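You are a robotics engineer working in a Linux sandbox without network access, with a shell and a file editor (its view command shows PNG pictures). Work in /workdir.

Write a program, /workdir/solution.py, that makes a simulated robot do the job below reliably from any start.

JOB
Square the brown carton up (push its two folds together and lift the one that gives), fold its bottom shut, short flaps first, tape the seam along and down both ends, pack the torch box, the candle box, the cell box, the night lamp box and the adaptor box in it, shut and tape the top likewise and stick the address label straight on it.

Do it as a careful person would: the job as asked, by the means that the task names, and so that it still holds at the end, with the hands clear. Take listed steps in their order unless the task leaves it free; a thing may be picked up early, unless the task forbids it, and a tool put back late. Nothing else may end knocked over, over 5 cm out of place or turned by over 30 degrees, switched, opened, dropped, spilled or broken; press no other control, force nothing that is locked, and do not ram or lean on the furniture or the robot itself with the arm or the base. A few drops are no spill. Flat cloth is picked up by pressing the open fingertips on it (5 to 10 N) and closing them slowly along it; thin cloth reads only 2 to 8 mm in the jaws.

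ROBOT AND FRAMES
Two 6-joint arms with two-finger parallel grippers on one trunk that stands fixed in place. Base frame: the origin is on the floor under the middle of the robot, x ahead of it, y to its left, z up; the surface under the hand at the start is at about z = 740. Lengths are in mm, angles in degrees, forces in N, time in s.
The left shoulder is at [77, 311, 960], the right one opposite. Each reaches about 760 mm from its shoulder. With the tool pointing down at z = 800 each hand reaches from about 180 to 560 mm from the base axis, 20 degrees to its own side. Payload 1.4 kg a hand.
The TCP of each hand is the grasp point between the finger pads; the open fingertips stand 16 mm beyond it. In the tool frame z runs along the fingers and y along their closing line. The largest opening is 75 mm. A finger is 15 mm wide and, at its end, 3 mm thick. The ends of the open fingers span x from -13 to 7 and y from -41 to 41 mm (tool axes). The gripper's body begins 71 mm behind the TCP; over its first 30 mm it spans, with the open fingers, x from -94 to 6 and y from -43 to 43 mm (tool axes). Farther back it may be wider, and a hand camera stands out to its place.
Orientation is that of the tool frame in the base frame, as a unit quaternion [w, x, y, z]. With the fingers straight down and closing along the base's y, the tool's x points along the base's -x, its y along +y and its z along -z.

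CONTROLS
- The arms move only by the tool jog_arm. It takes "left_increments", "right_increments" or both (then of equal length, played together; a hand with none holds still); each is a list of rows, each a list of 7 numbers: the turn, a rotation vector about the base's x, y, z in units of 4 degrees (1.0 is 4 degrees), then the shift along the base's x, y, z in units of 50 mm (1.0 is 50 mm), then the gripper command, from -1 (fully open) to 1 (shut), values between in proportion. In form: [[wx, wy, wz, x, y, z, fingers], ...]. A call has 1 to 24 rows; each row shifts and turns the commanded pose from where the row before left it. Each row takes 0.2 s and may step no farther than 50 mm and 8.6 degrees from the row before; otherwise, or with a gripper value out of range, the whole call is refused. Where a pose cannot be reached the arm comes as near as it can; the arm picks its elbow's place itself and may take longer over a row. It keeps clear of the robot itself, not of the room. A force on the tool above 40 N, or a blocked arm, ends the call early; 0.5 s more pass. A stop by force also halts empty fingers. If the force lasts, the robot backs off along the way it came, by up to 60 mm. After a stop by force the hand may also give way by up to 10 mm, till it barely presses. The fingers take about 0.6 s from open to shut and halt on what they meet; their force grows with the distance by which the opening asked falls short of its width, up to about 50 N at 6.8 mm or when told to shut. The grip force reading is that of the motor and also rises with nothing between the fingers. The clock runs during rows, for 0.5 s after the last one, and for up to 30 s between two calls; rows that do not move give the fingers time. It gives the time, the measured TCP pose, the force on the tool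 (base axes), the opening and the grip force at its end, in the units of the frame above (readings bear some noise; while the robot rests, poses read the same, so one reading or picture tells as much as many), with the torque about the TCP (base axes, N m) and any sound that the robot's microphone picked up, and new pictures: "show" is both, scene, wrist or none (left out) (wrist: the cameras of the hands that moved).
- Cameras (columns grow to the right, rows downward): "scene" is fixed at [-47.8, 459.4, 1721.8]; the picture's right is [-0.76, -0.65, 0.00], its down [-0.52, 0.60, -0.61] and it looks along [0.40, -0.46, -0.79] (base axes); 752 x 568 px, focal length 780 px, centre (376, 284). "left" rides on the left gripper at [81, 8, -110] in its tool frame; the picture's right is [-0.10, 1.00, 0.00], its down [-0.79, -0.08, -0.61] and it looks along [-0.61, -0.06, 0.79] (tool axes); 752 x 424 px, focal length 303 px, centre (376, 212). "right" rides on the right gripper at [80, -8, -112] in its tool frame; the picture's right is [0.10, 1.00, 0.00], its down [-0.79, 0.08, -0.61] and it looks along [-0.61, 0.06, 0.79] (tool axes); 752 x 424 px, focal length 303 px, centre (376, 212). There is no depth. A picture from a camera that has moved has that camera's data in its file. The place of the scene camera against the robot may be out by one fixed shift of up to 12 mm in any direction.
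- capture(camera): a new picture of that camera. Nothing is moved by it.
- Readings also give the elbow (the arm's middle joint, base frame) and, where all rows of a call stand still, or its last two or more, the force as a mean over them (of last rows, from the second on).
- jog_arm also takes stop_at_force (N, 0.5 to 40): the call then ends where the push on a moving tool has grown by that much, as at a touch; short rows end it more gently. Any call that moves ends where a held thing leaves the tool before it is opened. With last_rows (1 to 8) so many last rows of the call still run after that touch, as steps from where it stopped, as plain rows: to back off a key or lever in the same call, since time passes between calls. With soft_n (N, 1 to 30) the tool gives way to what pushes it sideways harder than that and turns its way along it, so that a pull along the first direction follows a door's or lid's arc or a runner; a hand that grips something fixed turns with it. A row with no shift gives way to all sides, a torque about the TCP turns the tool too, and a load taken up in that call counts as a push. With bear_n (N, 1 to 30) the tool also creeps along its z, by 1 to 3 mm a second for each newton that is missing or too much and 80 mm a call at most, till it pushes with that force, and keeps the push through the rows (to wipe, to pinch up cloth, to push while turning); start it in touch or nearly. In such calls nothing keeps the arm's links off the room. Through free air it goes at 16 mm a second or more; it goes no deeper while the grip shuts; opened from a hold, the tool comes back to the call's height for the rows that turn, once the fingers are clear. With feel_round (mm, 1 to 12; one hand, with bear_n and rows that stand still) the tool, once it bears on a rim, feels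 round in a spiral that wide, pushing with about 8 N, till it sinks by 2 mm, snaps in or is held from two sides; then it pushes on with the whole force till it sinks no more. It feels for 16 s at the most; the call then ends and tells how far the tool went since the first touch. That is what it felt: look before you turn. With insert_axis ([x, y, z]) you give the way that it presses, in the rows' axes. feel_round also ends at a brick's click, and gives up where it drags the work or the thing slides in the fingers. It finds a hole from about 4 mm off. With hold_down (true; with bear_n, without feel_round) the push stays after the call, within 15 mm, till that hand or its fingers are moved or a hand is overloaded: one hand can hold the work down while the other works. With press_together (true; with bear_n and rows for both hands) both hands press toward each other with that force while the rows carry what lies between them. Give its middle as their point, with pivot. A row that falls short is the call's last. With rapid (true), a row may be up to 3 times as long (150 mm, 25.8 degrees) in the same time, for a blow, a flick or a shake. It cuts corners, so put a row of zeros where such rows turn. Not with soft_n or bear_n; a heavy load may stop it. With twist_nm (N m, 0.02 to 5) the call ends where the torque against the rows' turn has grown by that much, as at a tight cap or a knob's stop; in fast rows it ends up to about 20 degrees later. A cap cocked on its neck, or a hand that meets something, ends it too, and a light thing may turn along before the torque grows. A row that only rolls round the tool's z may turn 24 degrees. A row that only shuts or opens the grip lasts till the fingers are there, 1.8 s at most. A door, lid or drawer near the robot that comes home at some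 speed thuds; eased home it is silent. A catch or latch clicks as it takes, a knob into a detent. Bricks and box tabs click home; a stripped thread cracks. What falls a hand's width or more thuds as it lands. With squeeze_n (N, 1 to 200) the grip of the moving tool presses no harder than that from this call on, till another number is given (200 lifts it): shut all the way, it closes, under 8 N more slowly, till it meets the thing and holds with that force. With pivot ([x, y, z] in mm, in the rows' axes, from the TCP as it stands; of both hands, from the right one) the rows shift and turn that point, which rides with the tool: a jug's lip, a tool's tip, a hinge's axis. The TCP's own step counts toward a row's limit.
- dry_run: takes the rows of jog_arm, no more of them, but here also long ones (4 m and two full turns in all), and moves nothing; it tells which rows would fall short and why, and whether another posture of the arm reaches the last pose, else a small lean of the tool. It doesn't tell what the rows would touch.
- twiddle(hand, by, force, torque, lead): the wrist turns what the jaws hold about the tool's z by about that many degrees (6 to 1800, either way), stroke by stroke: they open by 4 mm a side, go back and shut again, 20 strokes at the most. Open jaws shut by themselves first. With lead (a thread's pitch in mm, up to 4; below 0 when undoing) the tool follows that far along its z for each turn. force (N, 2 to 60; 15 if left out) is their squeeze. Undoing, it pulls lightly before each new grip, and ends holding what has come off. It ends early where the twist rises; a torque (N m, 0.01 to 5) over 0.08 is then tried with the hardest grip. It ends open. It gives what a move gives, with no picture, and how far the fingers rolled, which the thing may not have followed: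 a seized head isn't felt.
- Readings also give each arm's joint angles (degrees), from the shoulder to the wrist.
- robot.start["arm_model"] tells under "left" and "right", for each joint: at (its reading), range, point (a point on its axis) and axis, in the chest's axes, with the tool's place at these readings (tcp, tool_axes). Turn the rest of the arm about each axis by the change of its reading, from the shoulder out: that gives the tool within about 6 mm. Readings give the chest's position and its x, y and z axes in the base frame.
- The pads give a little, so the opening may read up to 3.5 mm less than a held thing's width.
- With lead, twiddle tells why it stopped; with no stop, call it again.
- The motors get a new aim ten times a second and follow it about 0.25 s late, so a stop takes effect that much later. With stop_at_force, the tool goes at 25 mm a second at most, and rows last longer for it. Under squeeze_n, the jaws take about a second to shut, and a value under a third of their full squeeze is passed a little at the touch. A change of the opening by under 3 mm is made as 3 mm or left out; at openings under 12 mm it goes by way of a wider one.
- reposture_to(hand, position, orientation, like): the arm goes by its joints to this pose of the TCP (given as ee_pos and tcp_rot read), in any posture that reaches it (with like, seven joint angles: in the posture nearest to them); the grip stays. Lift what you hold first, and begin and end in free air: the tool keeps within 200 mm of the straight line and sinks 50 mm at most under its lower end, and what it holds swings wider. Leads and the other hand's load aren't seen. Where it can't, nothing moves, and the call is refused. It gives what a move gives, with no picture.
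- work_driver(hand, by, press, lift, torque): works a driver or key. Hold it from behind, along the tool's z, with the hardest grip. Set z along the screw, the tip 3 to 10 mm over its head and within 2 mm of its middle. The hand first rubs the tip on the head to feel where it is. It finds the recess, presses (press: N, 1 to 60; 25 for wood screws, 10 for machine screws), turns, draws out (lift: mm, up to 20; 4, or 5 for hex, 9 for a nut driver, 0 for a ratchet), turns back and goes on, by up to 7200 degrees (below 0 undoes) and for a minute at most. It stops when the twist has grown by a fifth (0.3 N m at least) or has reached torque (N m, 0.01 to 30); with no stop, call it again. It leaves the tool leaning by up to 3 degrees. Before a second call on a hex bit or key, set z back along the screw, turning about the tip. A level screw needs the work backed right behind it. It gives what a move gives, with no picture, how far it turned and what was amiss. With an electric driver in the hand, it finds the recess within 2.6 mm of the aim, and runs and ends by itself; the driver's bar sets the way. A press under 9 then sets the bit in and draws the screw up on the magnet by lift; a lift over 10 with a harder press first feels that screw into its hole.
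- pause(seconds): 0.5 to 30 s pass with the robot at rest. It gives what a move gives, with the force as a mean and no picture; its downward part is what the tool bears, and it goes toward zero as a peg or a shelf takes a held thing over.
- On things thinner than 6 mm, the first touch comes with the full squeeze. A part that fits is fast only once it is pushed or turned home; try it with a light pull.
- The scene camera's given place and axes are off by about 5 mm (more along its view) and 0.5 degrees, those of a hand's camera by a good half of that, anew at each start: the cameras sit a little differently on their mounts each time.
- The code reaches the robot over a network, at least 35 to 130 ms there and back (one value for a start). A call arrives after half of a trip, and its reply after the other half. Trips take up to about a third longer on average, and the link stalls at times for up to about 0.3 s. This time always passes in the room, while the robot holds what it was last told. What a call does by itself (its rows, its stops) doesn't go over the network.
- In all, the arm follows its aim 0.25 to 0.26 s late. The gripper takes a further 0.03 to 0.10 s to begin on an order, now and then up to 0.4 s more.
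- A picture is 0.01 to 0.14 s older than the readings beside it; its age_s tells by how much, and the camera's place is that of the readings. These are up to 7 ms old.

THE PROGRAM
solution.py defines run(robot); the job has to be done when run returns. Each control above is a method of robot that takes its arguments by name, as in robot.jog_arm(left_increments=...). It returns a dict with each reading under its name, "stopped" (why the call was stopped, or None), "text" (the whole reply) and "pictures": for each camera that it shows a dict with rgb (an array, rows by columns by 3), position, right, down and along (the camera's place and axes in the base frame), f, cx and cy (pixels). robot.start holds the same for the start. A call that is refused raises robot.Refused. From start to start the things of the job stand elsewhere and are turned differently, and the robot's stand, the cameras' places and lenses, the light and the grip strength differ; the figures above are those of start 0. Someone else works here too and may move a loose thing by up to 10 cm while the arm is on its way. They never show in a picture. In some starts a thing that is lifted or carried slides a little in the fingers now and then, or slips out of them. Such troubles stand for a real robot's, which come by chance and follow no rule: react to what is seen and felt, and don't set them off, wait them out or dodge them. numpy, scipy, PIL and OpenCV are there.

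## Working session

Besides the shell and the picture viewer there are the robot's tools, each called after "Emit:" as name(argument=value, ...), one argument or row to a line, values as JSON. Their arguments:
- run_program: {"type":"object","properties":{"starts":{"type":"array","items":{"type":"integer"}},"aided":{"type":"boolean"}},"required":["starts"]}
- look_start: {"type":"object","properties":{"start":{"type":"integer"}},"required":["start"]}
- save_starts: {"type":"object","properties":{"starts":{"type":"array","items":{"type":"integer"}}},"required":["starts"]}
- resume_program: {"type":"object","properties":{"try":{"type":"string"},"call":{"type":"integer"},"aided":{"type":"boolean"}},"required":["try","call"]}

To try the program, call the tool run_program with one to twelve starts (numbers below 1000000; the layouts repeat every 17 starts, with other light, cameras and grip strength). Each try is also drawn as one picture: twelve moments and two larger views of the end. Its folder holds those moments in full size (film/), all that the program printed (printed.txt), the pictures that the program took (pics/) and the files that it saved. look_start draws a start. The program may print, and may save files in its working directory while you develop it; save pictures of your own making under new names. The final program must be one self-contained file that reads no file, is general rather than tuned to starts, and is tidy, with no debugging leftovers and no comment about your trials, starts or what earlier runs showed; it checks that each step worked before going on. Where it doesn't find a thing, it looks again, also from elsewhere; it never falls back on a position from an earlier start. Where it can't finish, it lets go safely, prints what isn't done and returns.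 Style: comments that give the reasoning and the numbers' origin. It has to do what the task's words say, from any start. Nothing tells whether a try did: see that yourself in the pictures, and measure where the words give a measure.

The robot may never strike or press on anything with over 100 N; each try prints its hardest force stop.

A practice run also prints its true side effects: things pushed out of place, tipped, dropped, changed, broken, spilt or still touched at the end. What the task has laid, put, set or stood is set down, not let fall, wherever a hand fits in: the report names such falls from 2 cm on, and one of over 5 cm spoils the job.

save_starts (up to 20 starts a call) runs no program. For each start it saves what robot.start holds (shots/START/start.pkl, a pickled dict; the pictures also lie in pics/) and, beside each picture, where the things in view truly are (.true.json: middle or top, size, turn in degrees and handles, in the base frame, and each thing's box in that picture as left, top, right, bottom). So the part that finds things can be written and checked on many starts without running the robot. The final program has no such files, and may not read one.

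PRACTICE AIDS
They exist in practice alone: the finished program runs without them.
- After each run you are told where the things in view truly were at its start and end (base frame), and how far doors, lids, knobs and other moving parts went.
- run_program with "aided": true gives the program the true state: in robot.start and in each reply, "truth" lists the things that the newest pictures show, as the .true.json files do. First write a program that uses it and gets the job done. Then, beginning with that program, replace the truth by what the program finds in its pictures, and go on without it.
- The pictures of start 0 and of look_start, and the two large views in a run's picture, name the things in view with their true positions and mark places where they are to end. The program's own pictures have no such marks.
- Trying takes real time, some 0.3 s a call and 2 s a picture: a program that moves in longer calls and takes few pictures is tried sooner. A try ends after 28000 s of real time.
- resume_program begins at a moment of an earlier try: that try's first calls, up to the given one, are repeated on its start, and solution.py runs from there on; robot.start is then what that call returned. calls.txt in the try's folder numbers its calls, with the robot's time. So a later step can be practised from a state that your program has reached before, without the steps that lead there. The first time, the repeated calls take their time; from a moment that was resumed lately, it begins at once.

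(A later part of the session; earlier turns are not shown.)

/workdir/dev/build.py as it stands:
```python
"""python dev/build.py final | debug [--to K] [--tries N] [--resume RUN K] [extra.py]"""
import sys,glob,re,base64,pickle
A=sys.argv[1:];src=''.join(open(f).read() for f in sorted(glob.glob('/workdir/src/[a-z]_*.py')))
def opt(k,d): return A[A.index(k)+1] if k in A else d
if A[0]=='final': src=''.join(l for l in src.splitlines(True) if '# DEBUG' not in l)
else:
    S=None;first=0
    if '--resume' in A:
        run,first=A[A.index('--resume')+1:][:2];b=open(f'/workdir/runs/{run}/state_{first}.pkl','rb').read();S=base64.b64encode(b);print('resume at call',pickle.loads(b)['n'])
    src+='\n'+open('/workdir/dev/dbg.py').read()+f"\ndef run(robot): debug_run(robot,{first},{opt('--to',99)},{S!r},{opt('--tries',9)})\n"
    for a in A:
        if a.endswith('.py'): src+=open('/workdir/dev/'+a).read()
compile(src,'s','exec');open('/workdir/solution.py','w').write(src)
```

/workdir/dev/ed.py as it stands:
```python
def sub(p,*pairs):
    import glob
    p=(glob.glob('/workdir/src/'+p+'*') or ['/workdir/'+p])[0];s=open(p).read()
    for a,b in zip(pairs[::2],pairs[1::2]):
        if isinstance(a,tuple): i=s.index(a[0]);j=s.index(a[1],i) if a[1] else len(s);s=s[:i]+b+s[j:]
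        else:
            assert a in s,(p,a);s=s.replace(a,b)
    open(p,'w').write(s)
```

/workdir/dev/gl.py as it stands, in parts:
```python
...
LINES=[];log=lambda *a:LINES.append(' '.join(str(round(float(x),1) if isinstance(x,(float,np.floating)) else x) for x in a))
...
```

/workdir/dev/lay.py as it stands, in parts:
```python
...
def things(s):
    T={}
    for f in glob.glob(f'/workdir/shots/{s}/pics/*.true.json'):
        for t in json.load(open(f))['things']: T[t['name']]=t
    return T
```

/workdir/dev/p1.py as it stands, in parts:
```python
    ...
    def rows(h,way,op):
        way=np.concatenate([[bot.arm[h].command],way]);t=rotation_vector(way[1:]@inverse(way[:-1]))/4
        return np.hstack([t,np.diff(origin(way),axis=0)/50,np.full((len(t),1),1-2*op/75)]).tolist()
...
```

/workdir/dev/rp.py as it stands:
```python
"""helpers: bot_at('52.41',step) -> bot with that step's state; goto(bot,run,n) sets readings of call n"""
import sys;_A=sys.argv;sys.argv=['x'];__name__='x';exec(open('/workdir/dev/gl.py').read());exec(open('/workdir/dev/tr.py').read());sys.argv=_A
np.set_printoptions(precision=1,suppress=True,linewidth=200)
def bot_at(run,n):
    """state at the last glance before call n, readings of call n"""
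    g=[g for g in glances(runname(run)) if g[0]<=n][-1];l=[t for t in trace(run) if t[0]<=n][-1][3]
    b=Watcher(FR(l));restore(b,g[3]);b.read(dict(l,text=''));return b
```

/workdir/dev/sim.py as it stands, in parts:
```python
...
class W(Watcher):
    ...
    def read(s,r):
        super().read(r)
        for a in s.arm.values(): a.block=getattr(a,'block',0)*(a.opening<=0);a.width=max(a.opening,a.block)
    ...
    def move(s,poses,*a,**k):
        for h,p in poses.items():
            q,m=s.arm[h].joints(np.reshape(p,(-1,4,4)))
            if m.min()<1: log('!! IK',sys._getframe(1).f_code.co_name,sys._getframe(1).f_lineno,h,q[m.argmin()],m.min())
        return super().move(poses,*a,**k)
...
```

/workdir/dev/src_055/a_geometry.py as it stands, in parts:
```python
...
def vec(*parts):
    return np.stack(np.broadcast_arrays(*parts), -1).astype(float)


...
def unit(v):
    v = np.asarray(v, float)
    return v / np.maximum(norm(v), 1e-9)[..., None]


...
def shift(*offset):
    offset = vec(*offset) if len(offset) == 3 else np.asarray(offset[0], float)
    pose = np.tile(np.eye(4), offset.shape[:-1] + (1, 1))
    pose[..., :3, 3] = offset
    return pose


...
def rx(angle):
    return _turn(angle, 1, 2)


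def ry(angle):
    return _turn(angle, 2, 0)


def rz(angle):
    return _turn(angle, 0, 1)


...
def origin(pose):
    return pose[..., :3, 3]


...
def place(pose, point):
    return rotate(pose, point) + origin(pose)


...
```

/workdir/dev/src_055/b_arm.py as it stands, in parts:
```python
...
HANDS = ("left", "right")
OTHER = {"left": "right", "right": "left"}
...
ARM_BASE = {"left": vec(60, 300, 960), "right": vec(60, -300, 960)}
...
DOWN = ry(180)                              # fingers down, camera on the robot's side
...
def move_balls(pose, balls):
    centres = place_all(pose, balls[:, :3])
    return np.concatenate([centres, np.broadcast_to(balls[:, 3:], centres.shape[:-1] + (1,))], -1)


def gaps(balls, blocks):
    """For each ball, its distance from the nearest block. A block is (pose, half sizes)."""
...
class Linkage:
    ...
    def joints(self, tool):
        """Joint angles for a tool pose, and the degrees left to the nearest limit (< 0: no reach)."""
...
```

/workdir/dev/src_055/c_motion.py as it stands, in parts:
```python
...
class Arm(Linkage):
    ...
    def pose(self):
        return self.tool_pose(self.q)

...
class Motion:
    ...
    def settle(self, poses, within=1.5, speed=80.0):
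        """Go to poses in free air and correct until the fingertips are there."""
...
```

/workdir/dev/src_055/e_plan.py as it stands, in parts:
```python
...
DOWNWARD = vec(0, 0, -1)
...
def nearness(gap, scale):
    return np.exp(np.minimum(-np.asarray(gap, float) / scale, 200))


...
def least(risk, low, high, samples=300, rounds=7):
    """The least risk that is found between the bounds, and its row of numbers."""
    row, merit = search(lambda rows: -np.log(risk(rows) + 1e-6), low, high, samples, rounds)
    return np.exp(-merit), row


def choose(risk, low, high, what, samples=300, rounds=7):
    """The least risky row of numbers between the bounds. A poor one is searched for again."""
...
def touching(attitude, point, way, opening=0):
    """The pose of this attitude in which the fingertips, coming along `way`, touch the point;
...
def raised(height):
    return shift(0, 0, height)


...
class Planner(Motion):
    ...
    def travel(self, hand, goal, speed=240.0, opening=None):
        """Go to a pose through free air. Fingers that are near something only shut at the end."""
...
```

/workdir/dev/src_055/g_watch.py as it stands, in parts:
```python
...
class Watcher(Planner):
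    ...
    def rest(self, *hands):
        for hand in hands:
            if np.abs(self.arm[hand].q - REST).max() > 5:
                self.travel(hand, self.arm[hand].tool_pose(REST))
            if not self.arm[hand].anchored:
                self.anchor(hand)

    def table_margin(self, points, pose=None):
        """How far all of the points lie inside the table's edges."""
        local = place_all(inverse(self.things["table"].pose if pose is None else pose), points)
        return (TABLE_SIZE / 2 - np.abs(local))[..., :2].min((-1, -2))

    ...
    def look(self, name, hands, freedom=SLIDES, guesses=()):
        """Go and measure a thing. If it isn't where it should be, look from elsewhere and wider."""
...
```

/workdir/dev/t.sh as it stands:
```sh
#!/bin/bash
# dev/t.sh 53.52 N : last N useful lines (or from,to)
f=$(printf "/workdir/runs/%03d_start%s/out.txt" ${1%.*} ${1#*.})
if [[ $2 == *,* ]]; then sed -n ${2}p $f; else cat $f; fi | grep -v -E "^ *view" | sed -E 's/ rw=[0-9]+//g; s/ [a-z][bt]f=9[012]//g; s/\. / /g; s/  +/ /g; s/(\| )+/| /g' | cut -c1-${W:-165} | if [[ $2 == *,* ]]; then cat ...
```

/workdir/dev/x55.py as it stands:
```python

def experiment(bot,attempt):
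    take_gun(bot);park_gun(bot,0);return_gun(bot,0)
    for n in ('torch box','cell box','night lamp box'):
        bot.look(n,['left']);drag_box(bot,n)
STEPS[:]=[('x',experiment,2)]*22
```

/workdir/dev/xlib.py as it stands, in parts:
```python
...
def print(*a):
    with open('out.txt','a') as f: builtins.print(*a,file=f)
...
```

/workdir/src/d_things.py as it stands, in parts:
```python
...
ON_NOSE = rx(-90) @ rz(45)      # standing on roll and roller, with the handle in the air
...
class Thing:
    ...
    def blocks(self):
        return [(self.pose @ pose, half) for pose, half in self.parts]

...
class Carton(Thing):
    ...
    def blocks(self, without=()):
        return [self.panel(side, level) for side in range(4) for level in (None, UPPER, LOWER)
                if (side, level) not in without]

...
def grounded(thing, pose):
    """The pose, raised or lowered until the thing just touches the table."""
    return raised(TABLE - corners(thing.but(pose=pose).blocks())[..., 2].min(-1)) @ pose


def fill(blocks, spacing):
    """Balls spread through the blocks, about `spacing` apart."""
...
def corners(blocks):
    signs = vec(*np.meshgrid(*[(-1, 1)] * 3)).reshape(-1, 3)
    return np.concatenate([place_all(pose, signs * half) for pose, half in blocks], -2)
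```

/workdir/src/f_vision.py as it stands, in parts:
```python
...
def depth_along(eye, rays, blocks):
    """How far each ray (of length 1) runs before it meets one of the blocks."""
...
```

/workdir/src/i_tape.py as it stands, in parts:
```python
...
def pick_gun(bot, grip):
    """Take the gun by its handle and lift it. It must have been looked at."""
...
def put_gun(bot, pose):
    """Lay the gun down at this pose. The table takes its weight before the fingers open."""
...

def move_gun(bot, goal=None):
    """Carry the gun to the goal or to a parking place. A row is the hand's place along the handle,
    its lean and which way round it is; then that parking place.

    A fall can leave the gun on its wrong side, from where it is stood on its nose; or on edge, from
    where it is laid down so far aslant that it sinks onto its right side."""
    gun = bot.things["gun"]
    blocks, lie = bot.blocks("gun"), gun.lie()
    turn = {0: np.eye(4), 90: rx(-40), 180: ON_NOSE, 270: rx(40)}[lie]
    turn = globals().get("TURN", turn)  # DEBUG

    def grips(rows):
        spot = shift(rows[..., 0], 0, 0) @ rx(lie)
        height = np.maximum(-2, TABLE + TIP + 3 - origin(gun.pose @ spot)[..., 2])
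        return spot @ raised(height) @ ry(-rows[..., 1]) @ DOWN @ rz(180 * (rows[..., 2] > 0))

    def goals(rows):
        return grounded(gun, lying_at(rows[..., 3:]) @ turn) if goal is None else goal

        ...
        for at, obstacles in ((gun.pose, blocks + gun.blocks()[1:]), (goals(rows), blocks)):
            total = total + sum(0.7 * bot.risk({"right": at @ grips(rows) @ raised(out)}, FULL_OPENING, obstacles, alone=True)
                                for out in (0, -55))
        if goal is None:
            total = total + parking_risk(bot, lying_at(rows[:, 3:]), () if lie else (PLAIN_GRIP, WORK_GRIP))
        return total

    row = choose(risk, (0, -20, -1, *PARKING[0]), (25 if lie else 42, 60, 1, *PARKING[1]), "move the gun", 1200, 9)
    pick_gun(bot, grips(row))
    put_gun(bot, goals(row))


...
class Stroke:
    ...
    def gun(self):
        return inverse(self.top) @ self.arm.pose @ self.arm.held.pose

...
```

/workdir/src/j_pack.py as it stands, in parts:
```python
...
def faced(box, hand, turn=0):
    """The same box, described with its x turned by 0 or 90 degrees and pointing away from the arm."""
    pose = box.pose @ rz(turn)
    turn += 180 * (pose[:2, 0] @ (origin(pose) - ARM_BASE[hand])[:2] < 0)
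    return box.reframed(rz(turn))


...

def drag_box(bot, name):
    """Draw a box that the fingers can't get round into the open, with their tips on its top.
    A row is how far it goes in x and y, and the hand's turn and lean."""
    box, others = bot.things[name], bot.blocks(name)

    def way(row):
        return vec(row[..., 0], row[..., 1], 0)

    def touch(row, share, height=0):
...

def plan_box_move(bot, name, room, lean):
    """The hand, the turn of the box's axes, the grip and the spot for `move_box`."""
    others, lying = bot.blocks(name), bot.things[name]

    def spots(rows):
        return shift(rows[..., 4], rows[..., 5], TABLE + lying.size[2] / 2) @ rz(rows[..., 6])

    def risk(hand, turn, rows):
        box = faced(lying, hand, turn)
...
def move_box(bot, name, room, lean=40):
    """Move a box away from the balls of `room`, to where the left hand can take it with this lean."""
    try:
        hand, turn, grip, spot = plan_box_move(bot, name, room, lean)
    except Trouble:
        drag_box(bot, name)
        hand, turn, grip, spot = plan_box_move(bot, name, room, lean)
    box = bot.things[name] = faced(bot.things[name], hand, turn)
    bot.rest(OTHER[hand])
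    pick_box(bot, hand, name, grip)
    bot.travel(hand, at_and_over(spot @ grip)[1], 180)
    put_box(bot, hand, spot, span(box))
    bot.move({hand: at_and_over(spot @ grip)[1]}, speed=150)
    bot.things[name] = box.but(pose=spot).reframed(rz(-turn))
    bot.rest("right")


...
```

```bash
cd /workdir && export OMP_NUM_THREADS=1 OPENBLAS_NUM_THREADS=1 && cat src/b_arm.py | head -90; cat > /tmp/b.py <<'E'
exec(open('/workdir/dev/rp.py').read())
b=bot_at('57.31',126);g=b.things['gun'];print(g.pose.round(2));a=b.arm['right']
for flag in (0,180):
  for lean in (0,20,45):
    grip=shift(20,0,0)@rx(180)@ry(-lean)@DOWN@rz(flag);print(flag,lean,*a.joints(g.pose@grip),'|',*a.joints(grounded(g,shift(420,-380,0)@rz(-90)@ON_NOSE)@grip))
E
python /tmp/b.py
```

```text
# ---------------------------------------------------------------------------------------------
# The arms. Link lengths and ranges are those of robot.start["arm_model"]; its third joint never
# moves and is left out. The elbow stops at about 20 degrees, short of its listed range.
# ---------------------------------------------------------------------------------------------

HANDS = ("left", "right")
OTHER = {"left": "right", "right": "left"}
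MIRROR = {"left": -1.0, "right": 1.0}
ARM_BASE = {"left": vec(60, 300, 960), "right": vec(60, -300, 960)}
JOINT_LOW = vec(-148, -88, 20, -88, 2, -118)
JOINT_HIGH = vec(173, 118, 165, 88, 178, 118)
FLANGE = ry(90) @ shift(44, 0, 166.3)       # from the wrist's centre to the TCP
STIFFNESS = vec(80, 80, 80, 10, 10, 10)     # N m per radian: reported force over the joints' lag
DOWN = ry(180)                              # fingers down, camera on the robot's side
TIP = 16.0                                  # the fingertips lie this far beyond the TCP
FULL_OPENING = 75.0


def _row(start, end, count):
    return np.linspace(start, end, count)


# Balls (x, y, z, radius) that fill the hand, measured in pictures of one hand taken by the other.
# A finger is a wedge, straight on the camera's side; its y counts from its inner face.
FINGER = np.vstack([_row((7 - r, y, z, r), (back, y, z, r), count) for z, y, r, back, count in (
    (13.5, 1, 2.5, -5, 3), (7, 1.5, 3, -10, 3), (0, 2, 3.5, -15, 4), (-8, 3, 4, -21, 4),
    (-18, 4.5, 5.5, -29, 4), (-30, 6.5, 7, -40, 4), (-44, 9, 9.5, -62, 5), (-60, 11, 12, -81, 5))])
PALM = np.vstack(
    [_row((x, -33, -79, 11), (x, 33, -79, 11), 4) for x in (-84, -44, -4)]      # finger rails
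    + [_row((-44, 0, -105, 31), (-44, 0, -166, 31), 3), [(-78, 0, -95, 17)],    # motors
       _row((-6, 0, -122, 8), (64, 0, -120, 8), 6), [(86, 0, -117, 21)]])       # stalk and camera
ARM = ((1, _row((0, 0, 90, 35), (0, 0, 264, 45), 4)),                           # (link, its balls)
       (2, _row((40, 0, 50, 36), (245, 0, 60, 36), 6)),
       (3, np.array([(76, 0, 58, 38), (33, 0, 28, 36)], float)))


def hand_balls(opening):
    finger = FINGER + [0, opening / 2, 0, 0]
    return np.vstack([finger, finger * [1, -1, 1, 1], PALM])


def move_balls(pose, balls):
    centres = place_all(pose, balls[:, :3])
    return np.concatenate([centres, np.broadcast_to(balls[:, 3:], centres.shape[:-1] + (1,))], -1)


def gaps(balls, blocks):
    """For each ball, its distance from the nearest block. A block is (pose, half sizes)."""
    centres, nearest = balls[..., :3].astype(np.float32), np.float32(500)
    for pose, half in blocks:
        pose = pose.astype(np.float32)
        d = np.abs((centres - origin(pose)[..., None, :]) @ pose[..., :3, :3]) - np.float32(half)
        x, y, z = np.moveaxis(d, -1, 0)
        outside = np.sqrt(np.maximum(x, 0) ** 2 + np.maximum(y, 0) ** 2 + np.maximum(z, 0) ** 2)
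        nearest = np.minimum(nearest, outside + np.minimum(np.maximum(np.maximum(x, y), z), 0))
    return nearest - balls[..., 3]


def gap_between(a, b):
    """The distance between two sets of balls."""
    a, b = a.astype(np.float32), b.astype(np.float32)
    pa, pb = a[..., :3], b[..., :3]
    square = ((pa**2).sum(-1)[..., :, None] + (pb**2).sum(-1)[..., None, :]
              - 2 * pa @ np.swapaxes(pb, -1, -2))
    return (np.sqrt(np.abs(square)) - a[..., :, None, 3] - b[..., None, :, 3]).min((-1, -2))


class Linkage:
    """The geometry of one arm."""

    least_bend = 0.0

    def __init__(self, hand, error=np.zeros(6)):
        self.mirror, self.base = MIRROR[hand], shift(ARM_BASE[hand]) @ twist(error)

    def links(self, q):
        """The frame after each of the six joints."""
        q, s = np.moveaxis(np.asarray(q, float), -1, 0), self.mirror
        frames = [self.base @ rz(s * q[0])]
        for step in (shift(20, 0, 0) @ ry(q[1]), shift(0, 0, 264) @ ry(q[2] - 90),
                     shift(245, 0, 60) @ ry(q[3]), shift(74, 0, 0) @ rz(s * (90 - q[4])), rx(s * q[5])):
            frames.append(frames[-1] @ step)
        return frames

    def tool_pose(self, q):
        return self.links(q)[-1] @ FLANGE

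    def joints(self, tool):
        """Joint angles for a tool pose, and the degrees left to the nearest limit (< 0: no reach)."""
        s, wrist = self.mirror, inverse(self.base) @ tool @ inverse(FLANGE)
[[   0.7    0.7    0.   492.9]
 [   0.7   -0.7   -0.  -640. ]
 [   0.     0.    -1.   768. ]
 [   0.     0.     0.     1. ]]
0 0 [-31.5  79.6  25.8  74.8  90.3 -76.1] -18.270359394826055 | [ -32.5   56.5  154.7 -120.8   57.5  134.6] -32.79457165991201
0 20 [-37.4  78.9  25.8  72.6  70.5 -81.6] -13.427656554665173 | [-23.7  35.3 165.2 -96.1  81.1 130.7] -13.560541682507449
0 45 [-44.7  81.3  25.8  72.5  45.3 -89.1] -12.054049888155554 | [ -9.3   6.1 161.3 -44.4 112.4 138.8] -21.643634472348452
180 0 [-40.4  79.4  25.8  75.   90.3  95. ] -13.441994374752976 | [ -18.1   34.6  166.4 -110.7   71.9  -45.3] -22.691770634535004
180 20 [-46.   82.1  25.8  72.5  70.3  89.4] -12.303165268702763 | [ -6.9  10.7 162.7 -68.9  97.4 -45.1] 1.2996461341142265
180 45 [-51.2  87.9  25.8  72.2  45.6  81.9] -15.840273195563764 | [  1.7   5.4 143.7 -22.9 121.5 -34.2] 20.29591920218226
```

```bash
cd /workdir && export OMP_NUM_THREADS=1 OPENBLAS_NUM_THREADS=1 && python - <<'E'
exec(open('/workdir/dev/ed.py').read())
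sub('j_',('def drag_box','def plan_box_move'),'',
('''    try:
        hand, turn, grip, spot''','''    box = bot.things[name] = faced(bot.things[name], hand'''),'''    hand, turn, grip, spot = bot.get_at(name, partial(plan_box_move, bot, name, room, lean))
''')
s=open('src/g_watch.py').read().rstrip('\n')+'''

    def drag(self, name):
        """Draw a thing nearer and into the open, with the fingertips pressed on its largest part.
        A row is how far it goes in x and y, and the hand's turn and lean."""
        thing, others = self.things[name], self.blocks(name)
        part = max(thing.blocks(), key=lambda part: part[1].prod())
        top = vec(*origin(part[0])[:2], corners([part])[:, 2].max())

        def way(row):
            return vec(row[..., 0], row[..., 1], 0)

        def touch(row, share, height=0):    # pressed behind its middle, a box does not roll over
            point = top + (0, 0, height) + share * way(row) - 6 * unit(way(row))
            return touching(rz(row[..., 2]) @ ry(-row[..., 3]) @ DOWN, point, DOWNWARD, 10)

        def risk(hand, rows):
            now, midway, end = (gaps(move_balls(shift(share * way(rows)), fill(thing.blocks(), 30)), others).min(-1)
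                                for share in (0, 0.4, 1))
            total = nearness(end, 25) + 0.3 * nearness(midway - np.minimum(now, 10), 5) + 0.05 * (rows[:, 3] / 20) ** 2
            total = total + 0.5 * nearness(way(rows) @ unit(ARM_BASE[hand] - top), 70)
            total = total + nearness(self.table_margin((top + way(rows))[:, None]) - 20, 10)
            return total + sum(self.risk({hand: touch(rows, share)[0]}, 10, others, alone=True) for share in (0, 1))

        bounds = (-70, -70, -120, -10), (70, 70, 120, 55)
        hand = min(HANDS, key=lambda hand: least(partial(risk, hand), *bounds)[0])
        row = choose(partial(risk, hand), *bounds, "drag the " + name)
        self.rest(OTHER[hand])
        self.travel(hand, touch(row, 0, 30)[0], opening=10)
        self.settle({hand: touch(row, 0, 8)[0]}, 2.5)
        for share, force in ((0, 5), (0.5, 5), (1, 5), (1, 1)):
            pose, spot = touch(row, share)
            self.move({hand: pose}, {hand: (force * (DOWNWARD + 0.5 * np.sign(share) * unit(way(row))), spot)}, 50)
        self.move({hand: touch(row, 1, 40)[0]}, speed=150)
        thing.pose = shift(way(row)) @ thing.pose
        self.look(name, [hand])

    def get_at(self, name, plan):
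        """Plan a grip on a thing. Where there is no room for any, the thing is dragged out first."""
        for _ in range(2):
            try:
                return plan()
            except Trouble:
                self.drag(name)
        return plan()


'''
open('src/g_watch.py','w').write(s)
sub('i_','''def move_gun(bot, goal=None):
    """Carry the gun to the goal or to a parking place. A row is the hand's place along the handle,
    its lean and which way round it is; then that parking place.
''','''def plan_gun_move(bot, goal):
    """The grip for `move_gun`, and where it puts the gun. A row is the hand's place along the handle,
    its lean and which way round it is; then a parking place.
''','''    pick_gun(bot, grips(row))
    put_gun(bot, goals(row))
''','''    return grips(row), goals(row)


def move_gun(bot, goal=None):
    """Carry the gun to the goal, or else to a parking place."""
    grip, goal = bot.get_at("gun", partial(plan_gun_move, bot, goal))
    pick_gun(bot, grip)
    put_gun(bot, goal)
''')
E
sed -i 's/drag_box(bot,n)/bot.drag(n)/' dev/x55.py; python dev/build.py debug --resume 056_start31 21 x55.py; cat > /tmp/b.py <<'E'
exec(open('/workdir/dev/rp.py').read())
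class Stop(Exception): pass
def stop(*a,**k): raise Stop
for r,n,f in (('54.67',606,lambda b:b.drag('night lamp box')),('57.31',131,move_gun)):
    b=bot_at(r,n);b.rest=stop
    try: f(b)
    except Stop: pass
print('\n'.join(LINES))
E
python /tmp/b.py
```

```text
resume at call 124
  plan drag the night lamp box [-12.5 -44.5  -7.3  14.3] risk 1.09
  plan move the gun [  14.5    2.    -0.9  303.5 -377.4  -59.1] risk 695.54
  plan drag the gun [-70.   -0.4 -22.7  29.8] risk 0.60
```

Emit:
resume_program(
  try="056_start31",
  call=124,
  aided=true,
)

```text
start 31: the program ran to its end; ended at 272 s after 52 calls; force stops 0; side effects: none; picture: runs/058_start31/film.png
truly, at the start (base frame, mm): brown carton middle [402.0, -146.0, 742.0], turned -76.0 degrees; torch box middle [368.0, 253.0, 759.0], turned -65.0 degrees; brown carton inside top [359.0, -157.0, 818.0], turned -76.0 degrees; candle box middle [340.0, 99.0, 755.0], turned -108.0 degrees; cell box middle [467.0, 59.0, 752.0], turned 74.0 degrees; night lamp box middle [583.0, 125.0, 760.0], turned -64.0 degrees; adaptor box middle [621.0, -159.0, 760.0], turned 144.0 degrees; address label middle [704.0, -354.0, 815.0], turned -98.0 degrees; brown carton back bottom flap middle [352.0, -313.0, 751.0], turned to 0.0 degrees (shut 90.0, open 0.0); brown carton front bottom flap middle [316.0, -168.0, 742.0], turned to 0.0 degrees (shut 90.0, open 0.0); brown carton left bottom flap middle [311.0, -133.0, 748.0], turned to 0.0 degrees (shut 90.0, open 0.0); leaking battery middle [425.0, 380.0, 771.0], turned -90.0 degrees; brown carton right bottom flap middle [364.0, -346.0, 744.0], turned to -0.0 degrees (shut 90.0, open 0.0); brown carton back wall middle [438.0, -292.0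, 751.0], turned to 178.0 degrees (shut 90.0, open 0.0); brown carton left wall middle [393.0, -112.0, 748.0], turned to 2.0 degrees (shut 90.0, open 0.0); lantern hood middle [505.0, 530.0, 874.0], turned -90.0 degrees
truly, at the end (base frame, mm): brown carton middle [402.0, -146.0, 742.0], turned -76.0 degrees; torch box middle [368.0, 253.0, 759.0], turned -65.0 degrees; brown carton inside top [359.0, -157.0, 818.0], turned -76.0 degrees; candle box middle [340.0, 99.0, 755.0], turned -108.0 degrees; cell box middle [467.0, 59.0, 752.0], turned 74.0 degrees; night lamp box middle [583.0, 125.0, 760.0], turned -64.0 degrees; adaptor box middle [621.0, -159.0, 760.0], turned 144.0 degrees; address label middle [704.0, -354.0, 815.0], turned -98.0 degrees; lantern hood middle [505.0, 530.0, 874.0], turned -90.0 degrees; leaking battery middle [425.0, 380.0, 771.0], turned -90.0 degrees; brown carton back bottom flap middle [352.0, -313.0, 751.0], turned to 0.0 degrees (shut 90.0, open 0.0); brown carton right bottom flap middle [364.0, -346.0, 744.0], turned to -0.0 degrees (shut 90.0, open 0.0); lantern globe middle [505.0, 530.0, 834.0], turned -90.0 degrees; brown carton back wall middle [438.0, -292.0, 751.0], turned to 178.0 degrees (shut 90.0, open 0.0); brown carton right wall middle [447.0, -326.0, 744.0], turned to 2.0 degrees (shut 90.0, open 0.0); reflector middle [505.0, 530.0, 820.0], turned -90.0 degrees
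truly, parts that move: brown carton back bottom flap turns from 90 (shut) to 0 (open) degrees: 0 at the start, 0 to 0 on the way, 0 at the end; brown carton front bottom flap turns from 90 (shut) to 0 (open) degrees: 0 at the start, 0 to 0 on the way, 0 at the end; brown carton left bottom flap turns from 90 (shut) to 0 (open) degrees: 0 at the start, 0 to 0 on the way, 0 at the end; brown carton right bottom flap turns from 90 (shut) to 0 (open) degrees: -0 at the start, -0 to -0 on the way, -0 at the end; brown carton back wall turns from 90 (shut) to 0 (open) degrees: 178 at the start, 178 to 178 on the way, 178 at the end; brown carton left wall turns from 90 (shut) to 0 (open) degrees: 2 at the start, 2 to 2 on the way, 2 at the end; brown carton right top flap turns from 90 (shut) to 0 (open) degrees: -0 at the start, -0 to -0 on the way, -0 at the end; brown carton right wall turns from 90 (shut) to 0 (open) degrees: 2 at the start, 2 to 2 on the way, 2 at the end
```

```bash
cd /workdir && W=200 dev/t.sh 58.31 50
```

```text
== 21 x call 124 t=177 cpu=0
 see #127 gun 0.77 [ 491 -646 768.] 56.2 err [-0 -4 1.] -1.1 tilt 176
 plan move the gun [ 14.5 1.8 -0.2 300.1 -388 -61.3] risk 749.03
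 why | joint:-17 | joint:-20 | joint:-2 arm:8 refusal3:0 refusal2:1 | joint:-3 refusal2:0 parking_risk30:-0
 plan drag the gun [-70 -0.2 -25.1 29.9] risk 0.60
 why risk25:33 risk70:61 | |
 see #137 gun 0.81 [ 502 -684 768.] 87.0 err [-0 -4 1.] -2.3 tilt 175
 plan move the gun [ 25 -6.3 -0.3 240 -273.3 -31.8] risk 1601.40
 why | joint:-19 finger:-3 palm:-15 refusal2:-2 | joint:-20 palm:-7 refusal2:-1 | joint:-14 arm:-7 refusal3:-11 refusal2:-11 | joint:-13 palm:2 arm:-4 refusal3:-10 refusal2:-10 parking_risk6:-23 parki
 plan drag the gun [-20.7 23.9 -39.1 20.6] risk 1.12
 why risk25:10 risk70:28 | |
 see #147 gun 0.81 [ 490 -671 768.] 91.4 err [ 0 -5 -1.] 0.1 tilt 180
 plan move the gun [ 25 -8.9 0.9 520 -556 -140 ] risk 1471.35
 why | joint:-19 | joint:-20 | joint:-6 refusal2:-1 | joint:-16 refusal2:-12 parking_risk10:-49
!! TROUBLE no room to move the gun
 #148 [402, -146, 742] yaw -76.0 tilt 0
 see #152 gun 0.81 [ 490 -670 768.] 91.4 err [-0 -5 -1.] 0.1 tilt 180
 plan move the gun [ 24.5 -2.6 -1 240 -282.3 -31.4] risk 265.67
 why | joint:-11 finger:2 palm:-14 refusal2:-7 | joint:-10 palm:-12 refusal2:-7 | joint:-8 palm:6 arm:-7 refusal3:-11 refusal2:-5 | joint:-10 palm:-4 arm:4 refusal3:-4 refusal2:-7 parking_risk6:-23 pa
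 plan drag the gun [ -6.1 9.3 -28.2 14.8] risk 1.31
 why risk25:9 pair:4 risk70:9 | |
 see #162 gun 0.77 [ 487 -668 768.] 90.8 err [-2 -5 1.] -2.5 tilt 176
 plan move the gun [ 25 -2.1 -0.7 240 -226.6 -22.1] risk 178.33
 why | joint:-10 finger:2 palm:-13 refusal2:-6 | joint:-10 palm:-11 refusal2:-6 | joint:-7 refusal2:-4 | joint:-6 arm:2 refusal3:-2 refusal2:-3 parking_risk6:-23 parking_risk30:-106 parking_risk10:-0
 plan drag the gun [ -5.5 6.7 -24.7 14.1] risk 1.36
 why risk25:9 pair:3 risk70:8 | |
 see #172 gun 0.81 [ 491 -666 768.] 93.4 err [-1 -3 -1.] 0.2 tilt 180
 plan move the gun [ 25 -2.5 -0.8 240 -229.6 -22.8] risk 289.65
 why | joint:-12 finger:2 palm:-10 refusal2:-9 | joint:-12 palm:-8 refusal2:-8 | joint:-8 refusal2:-5 | joint:-7 arm:0 refusal3:-4 refusal2:-4 parking_risk6:-23 parking_risk30:-104 parking_risk10:-1
!! TROUBLE no room to move the gun
 #173 [402, -146, 742] yaw -76.0 tilt 0
 #176 [402, -146, 742] yaw -76.0 tilt 0
END 21 x: no room to move the gun
```

```bash
cd /workdir && export OMP_NUM_THREADS=1 OPENBLAS_NUM_THREADS=1 && python - <<'E'
exec(open('/workdir/dev/ed.py').read())
sub('g_','with the fingertips pressed on its largest part.','with the fingertips on the part to be gripped.',
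('''        part = max(thing.blocks(), key''','''        def way(row):
            return vec(row[..., 0], row[..., 1], 0)'''),'''        pose, half = part = thing.blocks()[0]
        top = origin(raised(100) @ pose)
        top = top + DOWNWARD * depth_along(top, DOWNWARD, [part])

''','share * way(row) - 6 * unit(way(row))','share * way(row) - 0.3 * half.min() * unit(way(row))',
'''            now, midway, end = (gaps(move_balls(shift(share * way(rows)), fill(thing.blocks(), 30)), others).min(-1)
''','''            now, midway, end = (gaps(move_balls(shift(share * way(rows)), fill([part], 30)), others).min(-1)
''')
E
python dev/build.py debug --resume 056_start31 21 x55.py
```

```text
resume at call 124
```

Emit:
resume_program(
  try="056_start31",
  call=124,
  aided=true,
)

```text
start 31: the program ran to its end; ended at 386 s after 146 calls; force stops 0; side effects: none; picture: runs/059_start31/film.png
truly, at the start (base frame, mm): brown carton middle [402.0, -146.0, 742.0], turned -76.0 degrees; torch box middle [368.0, 253.0, 759.0], turned -65.0 degrees; brown carton inside top [359.0, -157.0, 818.0], turned -76.0 degrees; candle box middle [340.0, 99.0, 755.0], turned -108.0 degrees; cell box middle [467.0, 59.0, 752.0], turned 74.0 degrees; night lamp box middle [583.0, 125.0, 760.0], turned -64.0 degrees; adaptor box middle [621.0, -159.0, 760.0], turned 144.0 degrees; address label middle [704.0, -354.0, 815.0], turned -98.0 degrees; brown carton back bottom flap middle [352.0, -313.0, 751.0], turned to 0.0 degrees (shut 90.0, open 0.0); brown carton front bottom flap middle [316.0, -168.0, 742.0], turned to 0.0 degrees (shut 90.0, open 0.0); brown carton left bottom flap middle [311.0, -133.0, 748.0], turned to 0.0 degrees (shut 90.0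, open 0.0); leaking battery middle [425.0, 380.0, 771.0], turned -90.0 degrees; brown carton right bottom flap middle [364.0, -346.0, 744.0], turned to -0.0 degrees (shut 90.0, open 0.0); brown carton back wall middle [438.0, -292.0, 751.0], turned to 178.0 degrees (shut 90.0, open 0.0); brown carton left wall middle [393.0, -112.0, 748.0], turned to 2.0 degrees (shut 90.0, open 0.0); lantern hood middle [505.0, 530.0, 874.0], turned -90.0 degrees
truly, at the end (base frame, mm): torch box middle [431.0, 208.0, 759.0], turned -66.0 degrees; brown carton inside top [359.0, -157.0, 818.0], turned -76.0 degrees; candle box middle [340.0, 99.0, 755.0], turned -108.0 degrees; cell box middle [436.0, 66.0, 752.0], turned 74.0 degrees; night lamp box middle [563.0, 192.0, 760.0], turned -63.0 degrees; adaptor box middle [621.0, -159.0, 760.0], turned 144.0 degrees; address label middle [704.0, -354.0, 815.0], turned -98.0 degrees; lantern hood middle [505.0, 530.0, 874.0], turned -90.0 degrees; leaking battery middle [425.0, 380.0, 771.0], turned -90.0 degrees; brown carton back bottom flap middle [352.0, -313.0, 751.0], turned to 0.0 degrees (shut 90.0, open 0.0); brown carton right bottom flap middle [364.0, -346.0, 744.0], turned to -0.0 degrees (shut 90.0, open 0.0); lantern globe middle [505.0, 530.0, 834.0], turned -90.0 degrees; brown carton back wall middle [438.0, -292.0, 751.0], turned to 178.0 degrees (shut 90.0, open 0.0); brown carton right wall middle [447.0, -326.0, 744.0], turned to 2.0 degrees (shut 90.0, open 0.0); reflector middle [505.0, 530.0, 820.0], turned -90.0 degrees; lamp unit middle [505.0, 530.0, 821.0], turned -90.0 degrees
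truly, parts that move: brown carton back bottom flap turns from 90 (shut) to 0 (open) degrees: 0 at the start, 0 to 0 on the way, 0 at the end; brown carton front bottom flap turns from 90 (shut) to 0 (open) degrees: 0 at the start, 0 to 0 on the way, 0 at the end; brown carton left bottom flap turns from 90 (shut) to 0 (open) degrees: 0 at the start, 0 to 0 on the way, 0 at the end; brown carton right bottom flap turns from 90 (shut) to 0 (open) degrees: -0 at the start, -0 to -0 on the way, -0 at the end; brown carton back wall turns from 90 (shut) to 0 (open) degrees: 178 at the start, 178 to 178 on the way, 178 at the end; brown carton left wall turns from 90 (shut) to 0 (open) degrees: 2 at the start, 2 to 2 on the way, 2 at the end; brown carton right wall turns from 90 (shut) to 0 (open) degrees: 2 at the start, 2 to 2 on the way, 2 at the end; brown carton right top flap turns from 90 (shut) to 0 (open) degrees: -0 at the start, -0 to -0 on the way, -0 at the end
```

```bash
cd /workdir && W=160 dev/t.sh 59.31 50
```

```text
== 21 x call 124 t=177 cpu=0
 see #127 gun 0.75 [ 490 -646 768.] 56.4 err [-1 -3 1.] -0.9 tilt 176
 plan move the gun [ 12.8 1.5 -0.1 287.7 -394.6 -65 ] risk 684.40
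 why | joint:-17 | joint:-20 | joint:-3 arm:9 refusal3:1 refusal2:0 | joint:-3 palm:4 refusal3:1 refusal2:0 parking_risk30:8
 plan drag the gun [-70 70 -57.5 23.2] risk 0.23
 see #137 gun 0.72 [ 420 -579 768.] 18.7 err [-0 -6 1.] 1.4 tilt 176
 plan move the gun [ 25 36.8 -0.6 327.7 -492.2 -29.7] risk 0.14
 see #140 gun 0.72 [ 429 -573 768.] 18.0 err [ 9 -1 1.] 0.7 tilt 176
 see #153 gun 0.62 [ 320 -504 913.] -34.1 err [-5 -7 8.] -7.4 tilt 90
 see #156 gun 0.93 [ 325 -510 908.] -26.4 err [-1 -4 -0.] 0.3 tilt 90
 plan move the gun [ 25 51 -0.9 348.5 -576.7 -5.2] risk 0.16
 see #159 gun 0.95 [ 325 -507 908.] -26.2 err [-1 -1 -0.] 0.5 tilt 90
 see #173 gun 0.94 [ 342 -571 769.] -17.0 err [ 1 -2 -0.] 0.8 tilt 0
 plan move the gun [ 41 22.9 -1 289.2 -633.1 26.3] risk 0.06
 see #176 gun 0.94 [ 340 -571 769.] -17.2 err [-1 -2 -0.] 0.5 tilt 0
 see #188 gun 0.94 [ 294 -634 769.] 26.9 err [ 1 -3 -0.] 0.6 tilt 0
 see #192 gun 0.86 [ 291 -632 769.] 26.7 err [-2 -2 -0.] 0.4 tilt 0
 plan lay the gun down [ 429.4 -620.7 41.5] risk 0.06
 see #207 gun 0.95 [ 431 -626 769.] 41.2 err [-0 -4 -0.] -0.0 tilt 0
 plan move the gun [ 40.3 18.9 -1 454.7 -150 -100.9] risk 0.01
 see #210 gun 0.95 [ 427 -625 769.] 41.0 err [-4 -3 -0.] -0.3 tilt 0
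 see #226 gun 0.95 [ 402 -549 769.] 1.2 err [-1 -3 -0.] -0.1 tilt 0
 see #229 torch box 0.88 [363 256 759.] -64.9 err [-5 1 0.] -0.1 tilt 0
 plan drag the torch box [ 64.3 -53.2 60.8 38.9] risk 0.83
 why risk25:37 risk70:15 | |
 see #241 torch box 0.96 [432 215 759.] -66.1 err [1 5 0.] -0.4 tilt 0
 see #244 cell box 0.94 [467 61 752.] 74.3 err [-1 -2 0.] -0.0 tilt 0
 plan drag the cell box [-36 6.5 -82.2 0.7] risk 0.48
 why risk70:32 | |
 see #255 cell box 0.93 [436 69 752.] 74.1 err [-1 0 0.] -0.2 tilt 0
 see #258 night lamp box 0.88 [586 130 760.] -63.1 err [2 1 0.] 0.6 tilt 0
 plan drag the night lamp box [-26.6 70 -19 19.8] risk 0.41
 why risk70:45 | |
 see #268 night lamp box 0.90 [565 198 760.] -62.4 err [2 2 0.] 0.3 tilt 0
== end call 268 t=384 cpu=20
 #270 [402, -146, 742] yaw -76.0 tilt 0 lw=2
END all done
```

```bash
cd /workdir
python dev/build.py debug && cat dev/s.py
```

```text
"""summary of a run: python dev/s.py 49 : troubles, robot remarks, bad sightings"""
import sys,glob,re
for d in sorted(glob.glob('/workdir/runs/%03d_start*'%int(sys.argv[1]))):
    L=open(d+'/out.txt').read().split('\n');step='s';o=[];last=''
    for l in L:
        l=re.sub(r'\.(0?)(?=[ \]])','',' '.join(l.split())).replace('[ ','[')
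        if l.startswith('=='): step=l.split()[1];last=l[l.index('call'):]
        m=re.match(r'see #(\d+) (.*?) (\d\.\d\d) .*?(?:err (\[.*?\])|$)',l)
        if m and 0<float(m[3]):
            e=max(abs(float(x)) for x in m[4][1:-1].split()) if m[4] else 0
            if (float(m[3])<=.7 and not held) or e>7: o.append(f'{step}:#{m[1]} {m[2][:5]} {m[3]} e{e:.0f}')
        elif l.startswith(('!!','>>')) and 'stopped in row' not in l[:26]+'x'*9 or l.startswith('>>'): o.append(step+':'+l.replace('TROUBLE ','').replace('stopped in row','row')[:110])
        held=l.startswith('held')
    E=[i for i,l in enumerate(L) if l.startswith('END')]
    print(d.split('_start')[1],last,'\n'.join(L[E[0]:]).strip() if E else 'NO END',*['\n    '+x for x in o[:int(sys.argv[2]) if len(sys.argv)>2 else 14]])
```

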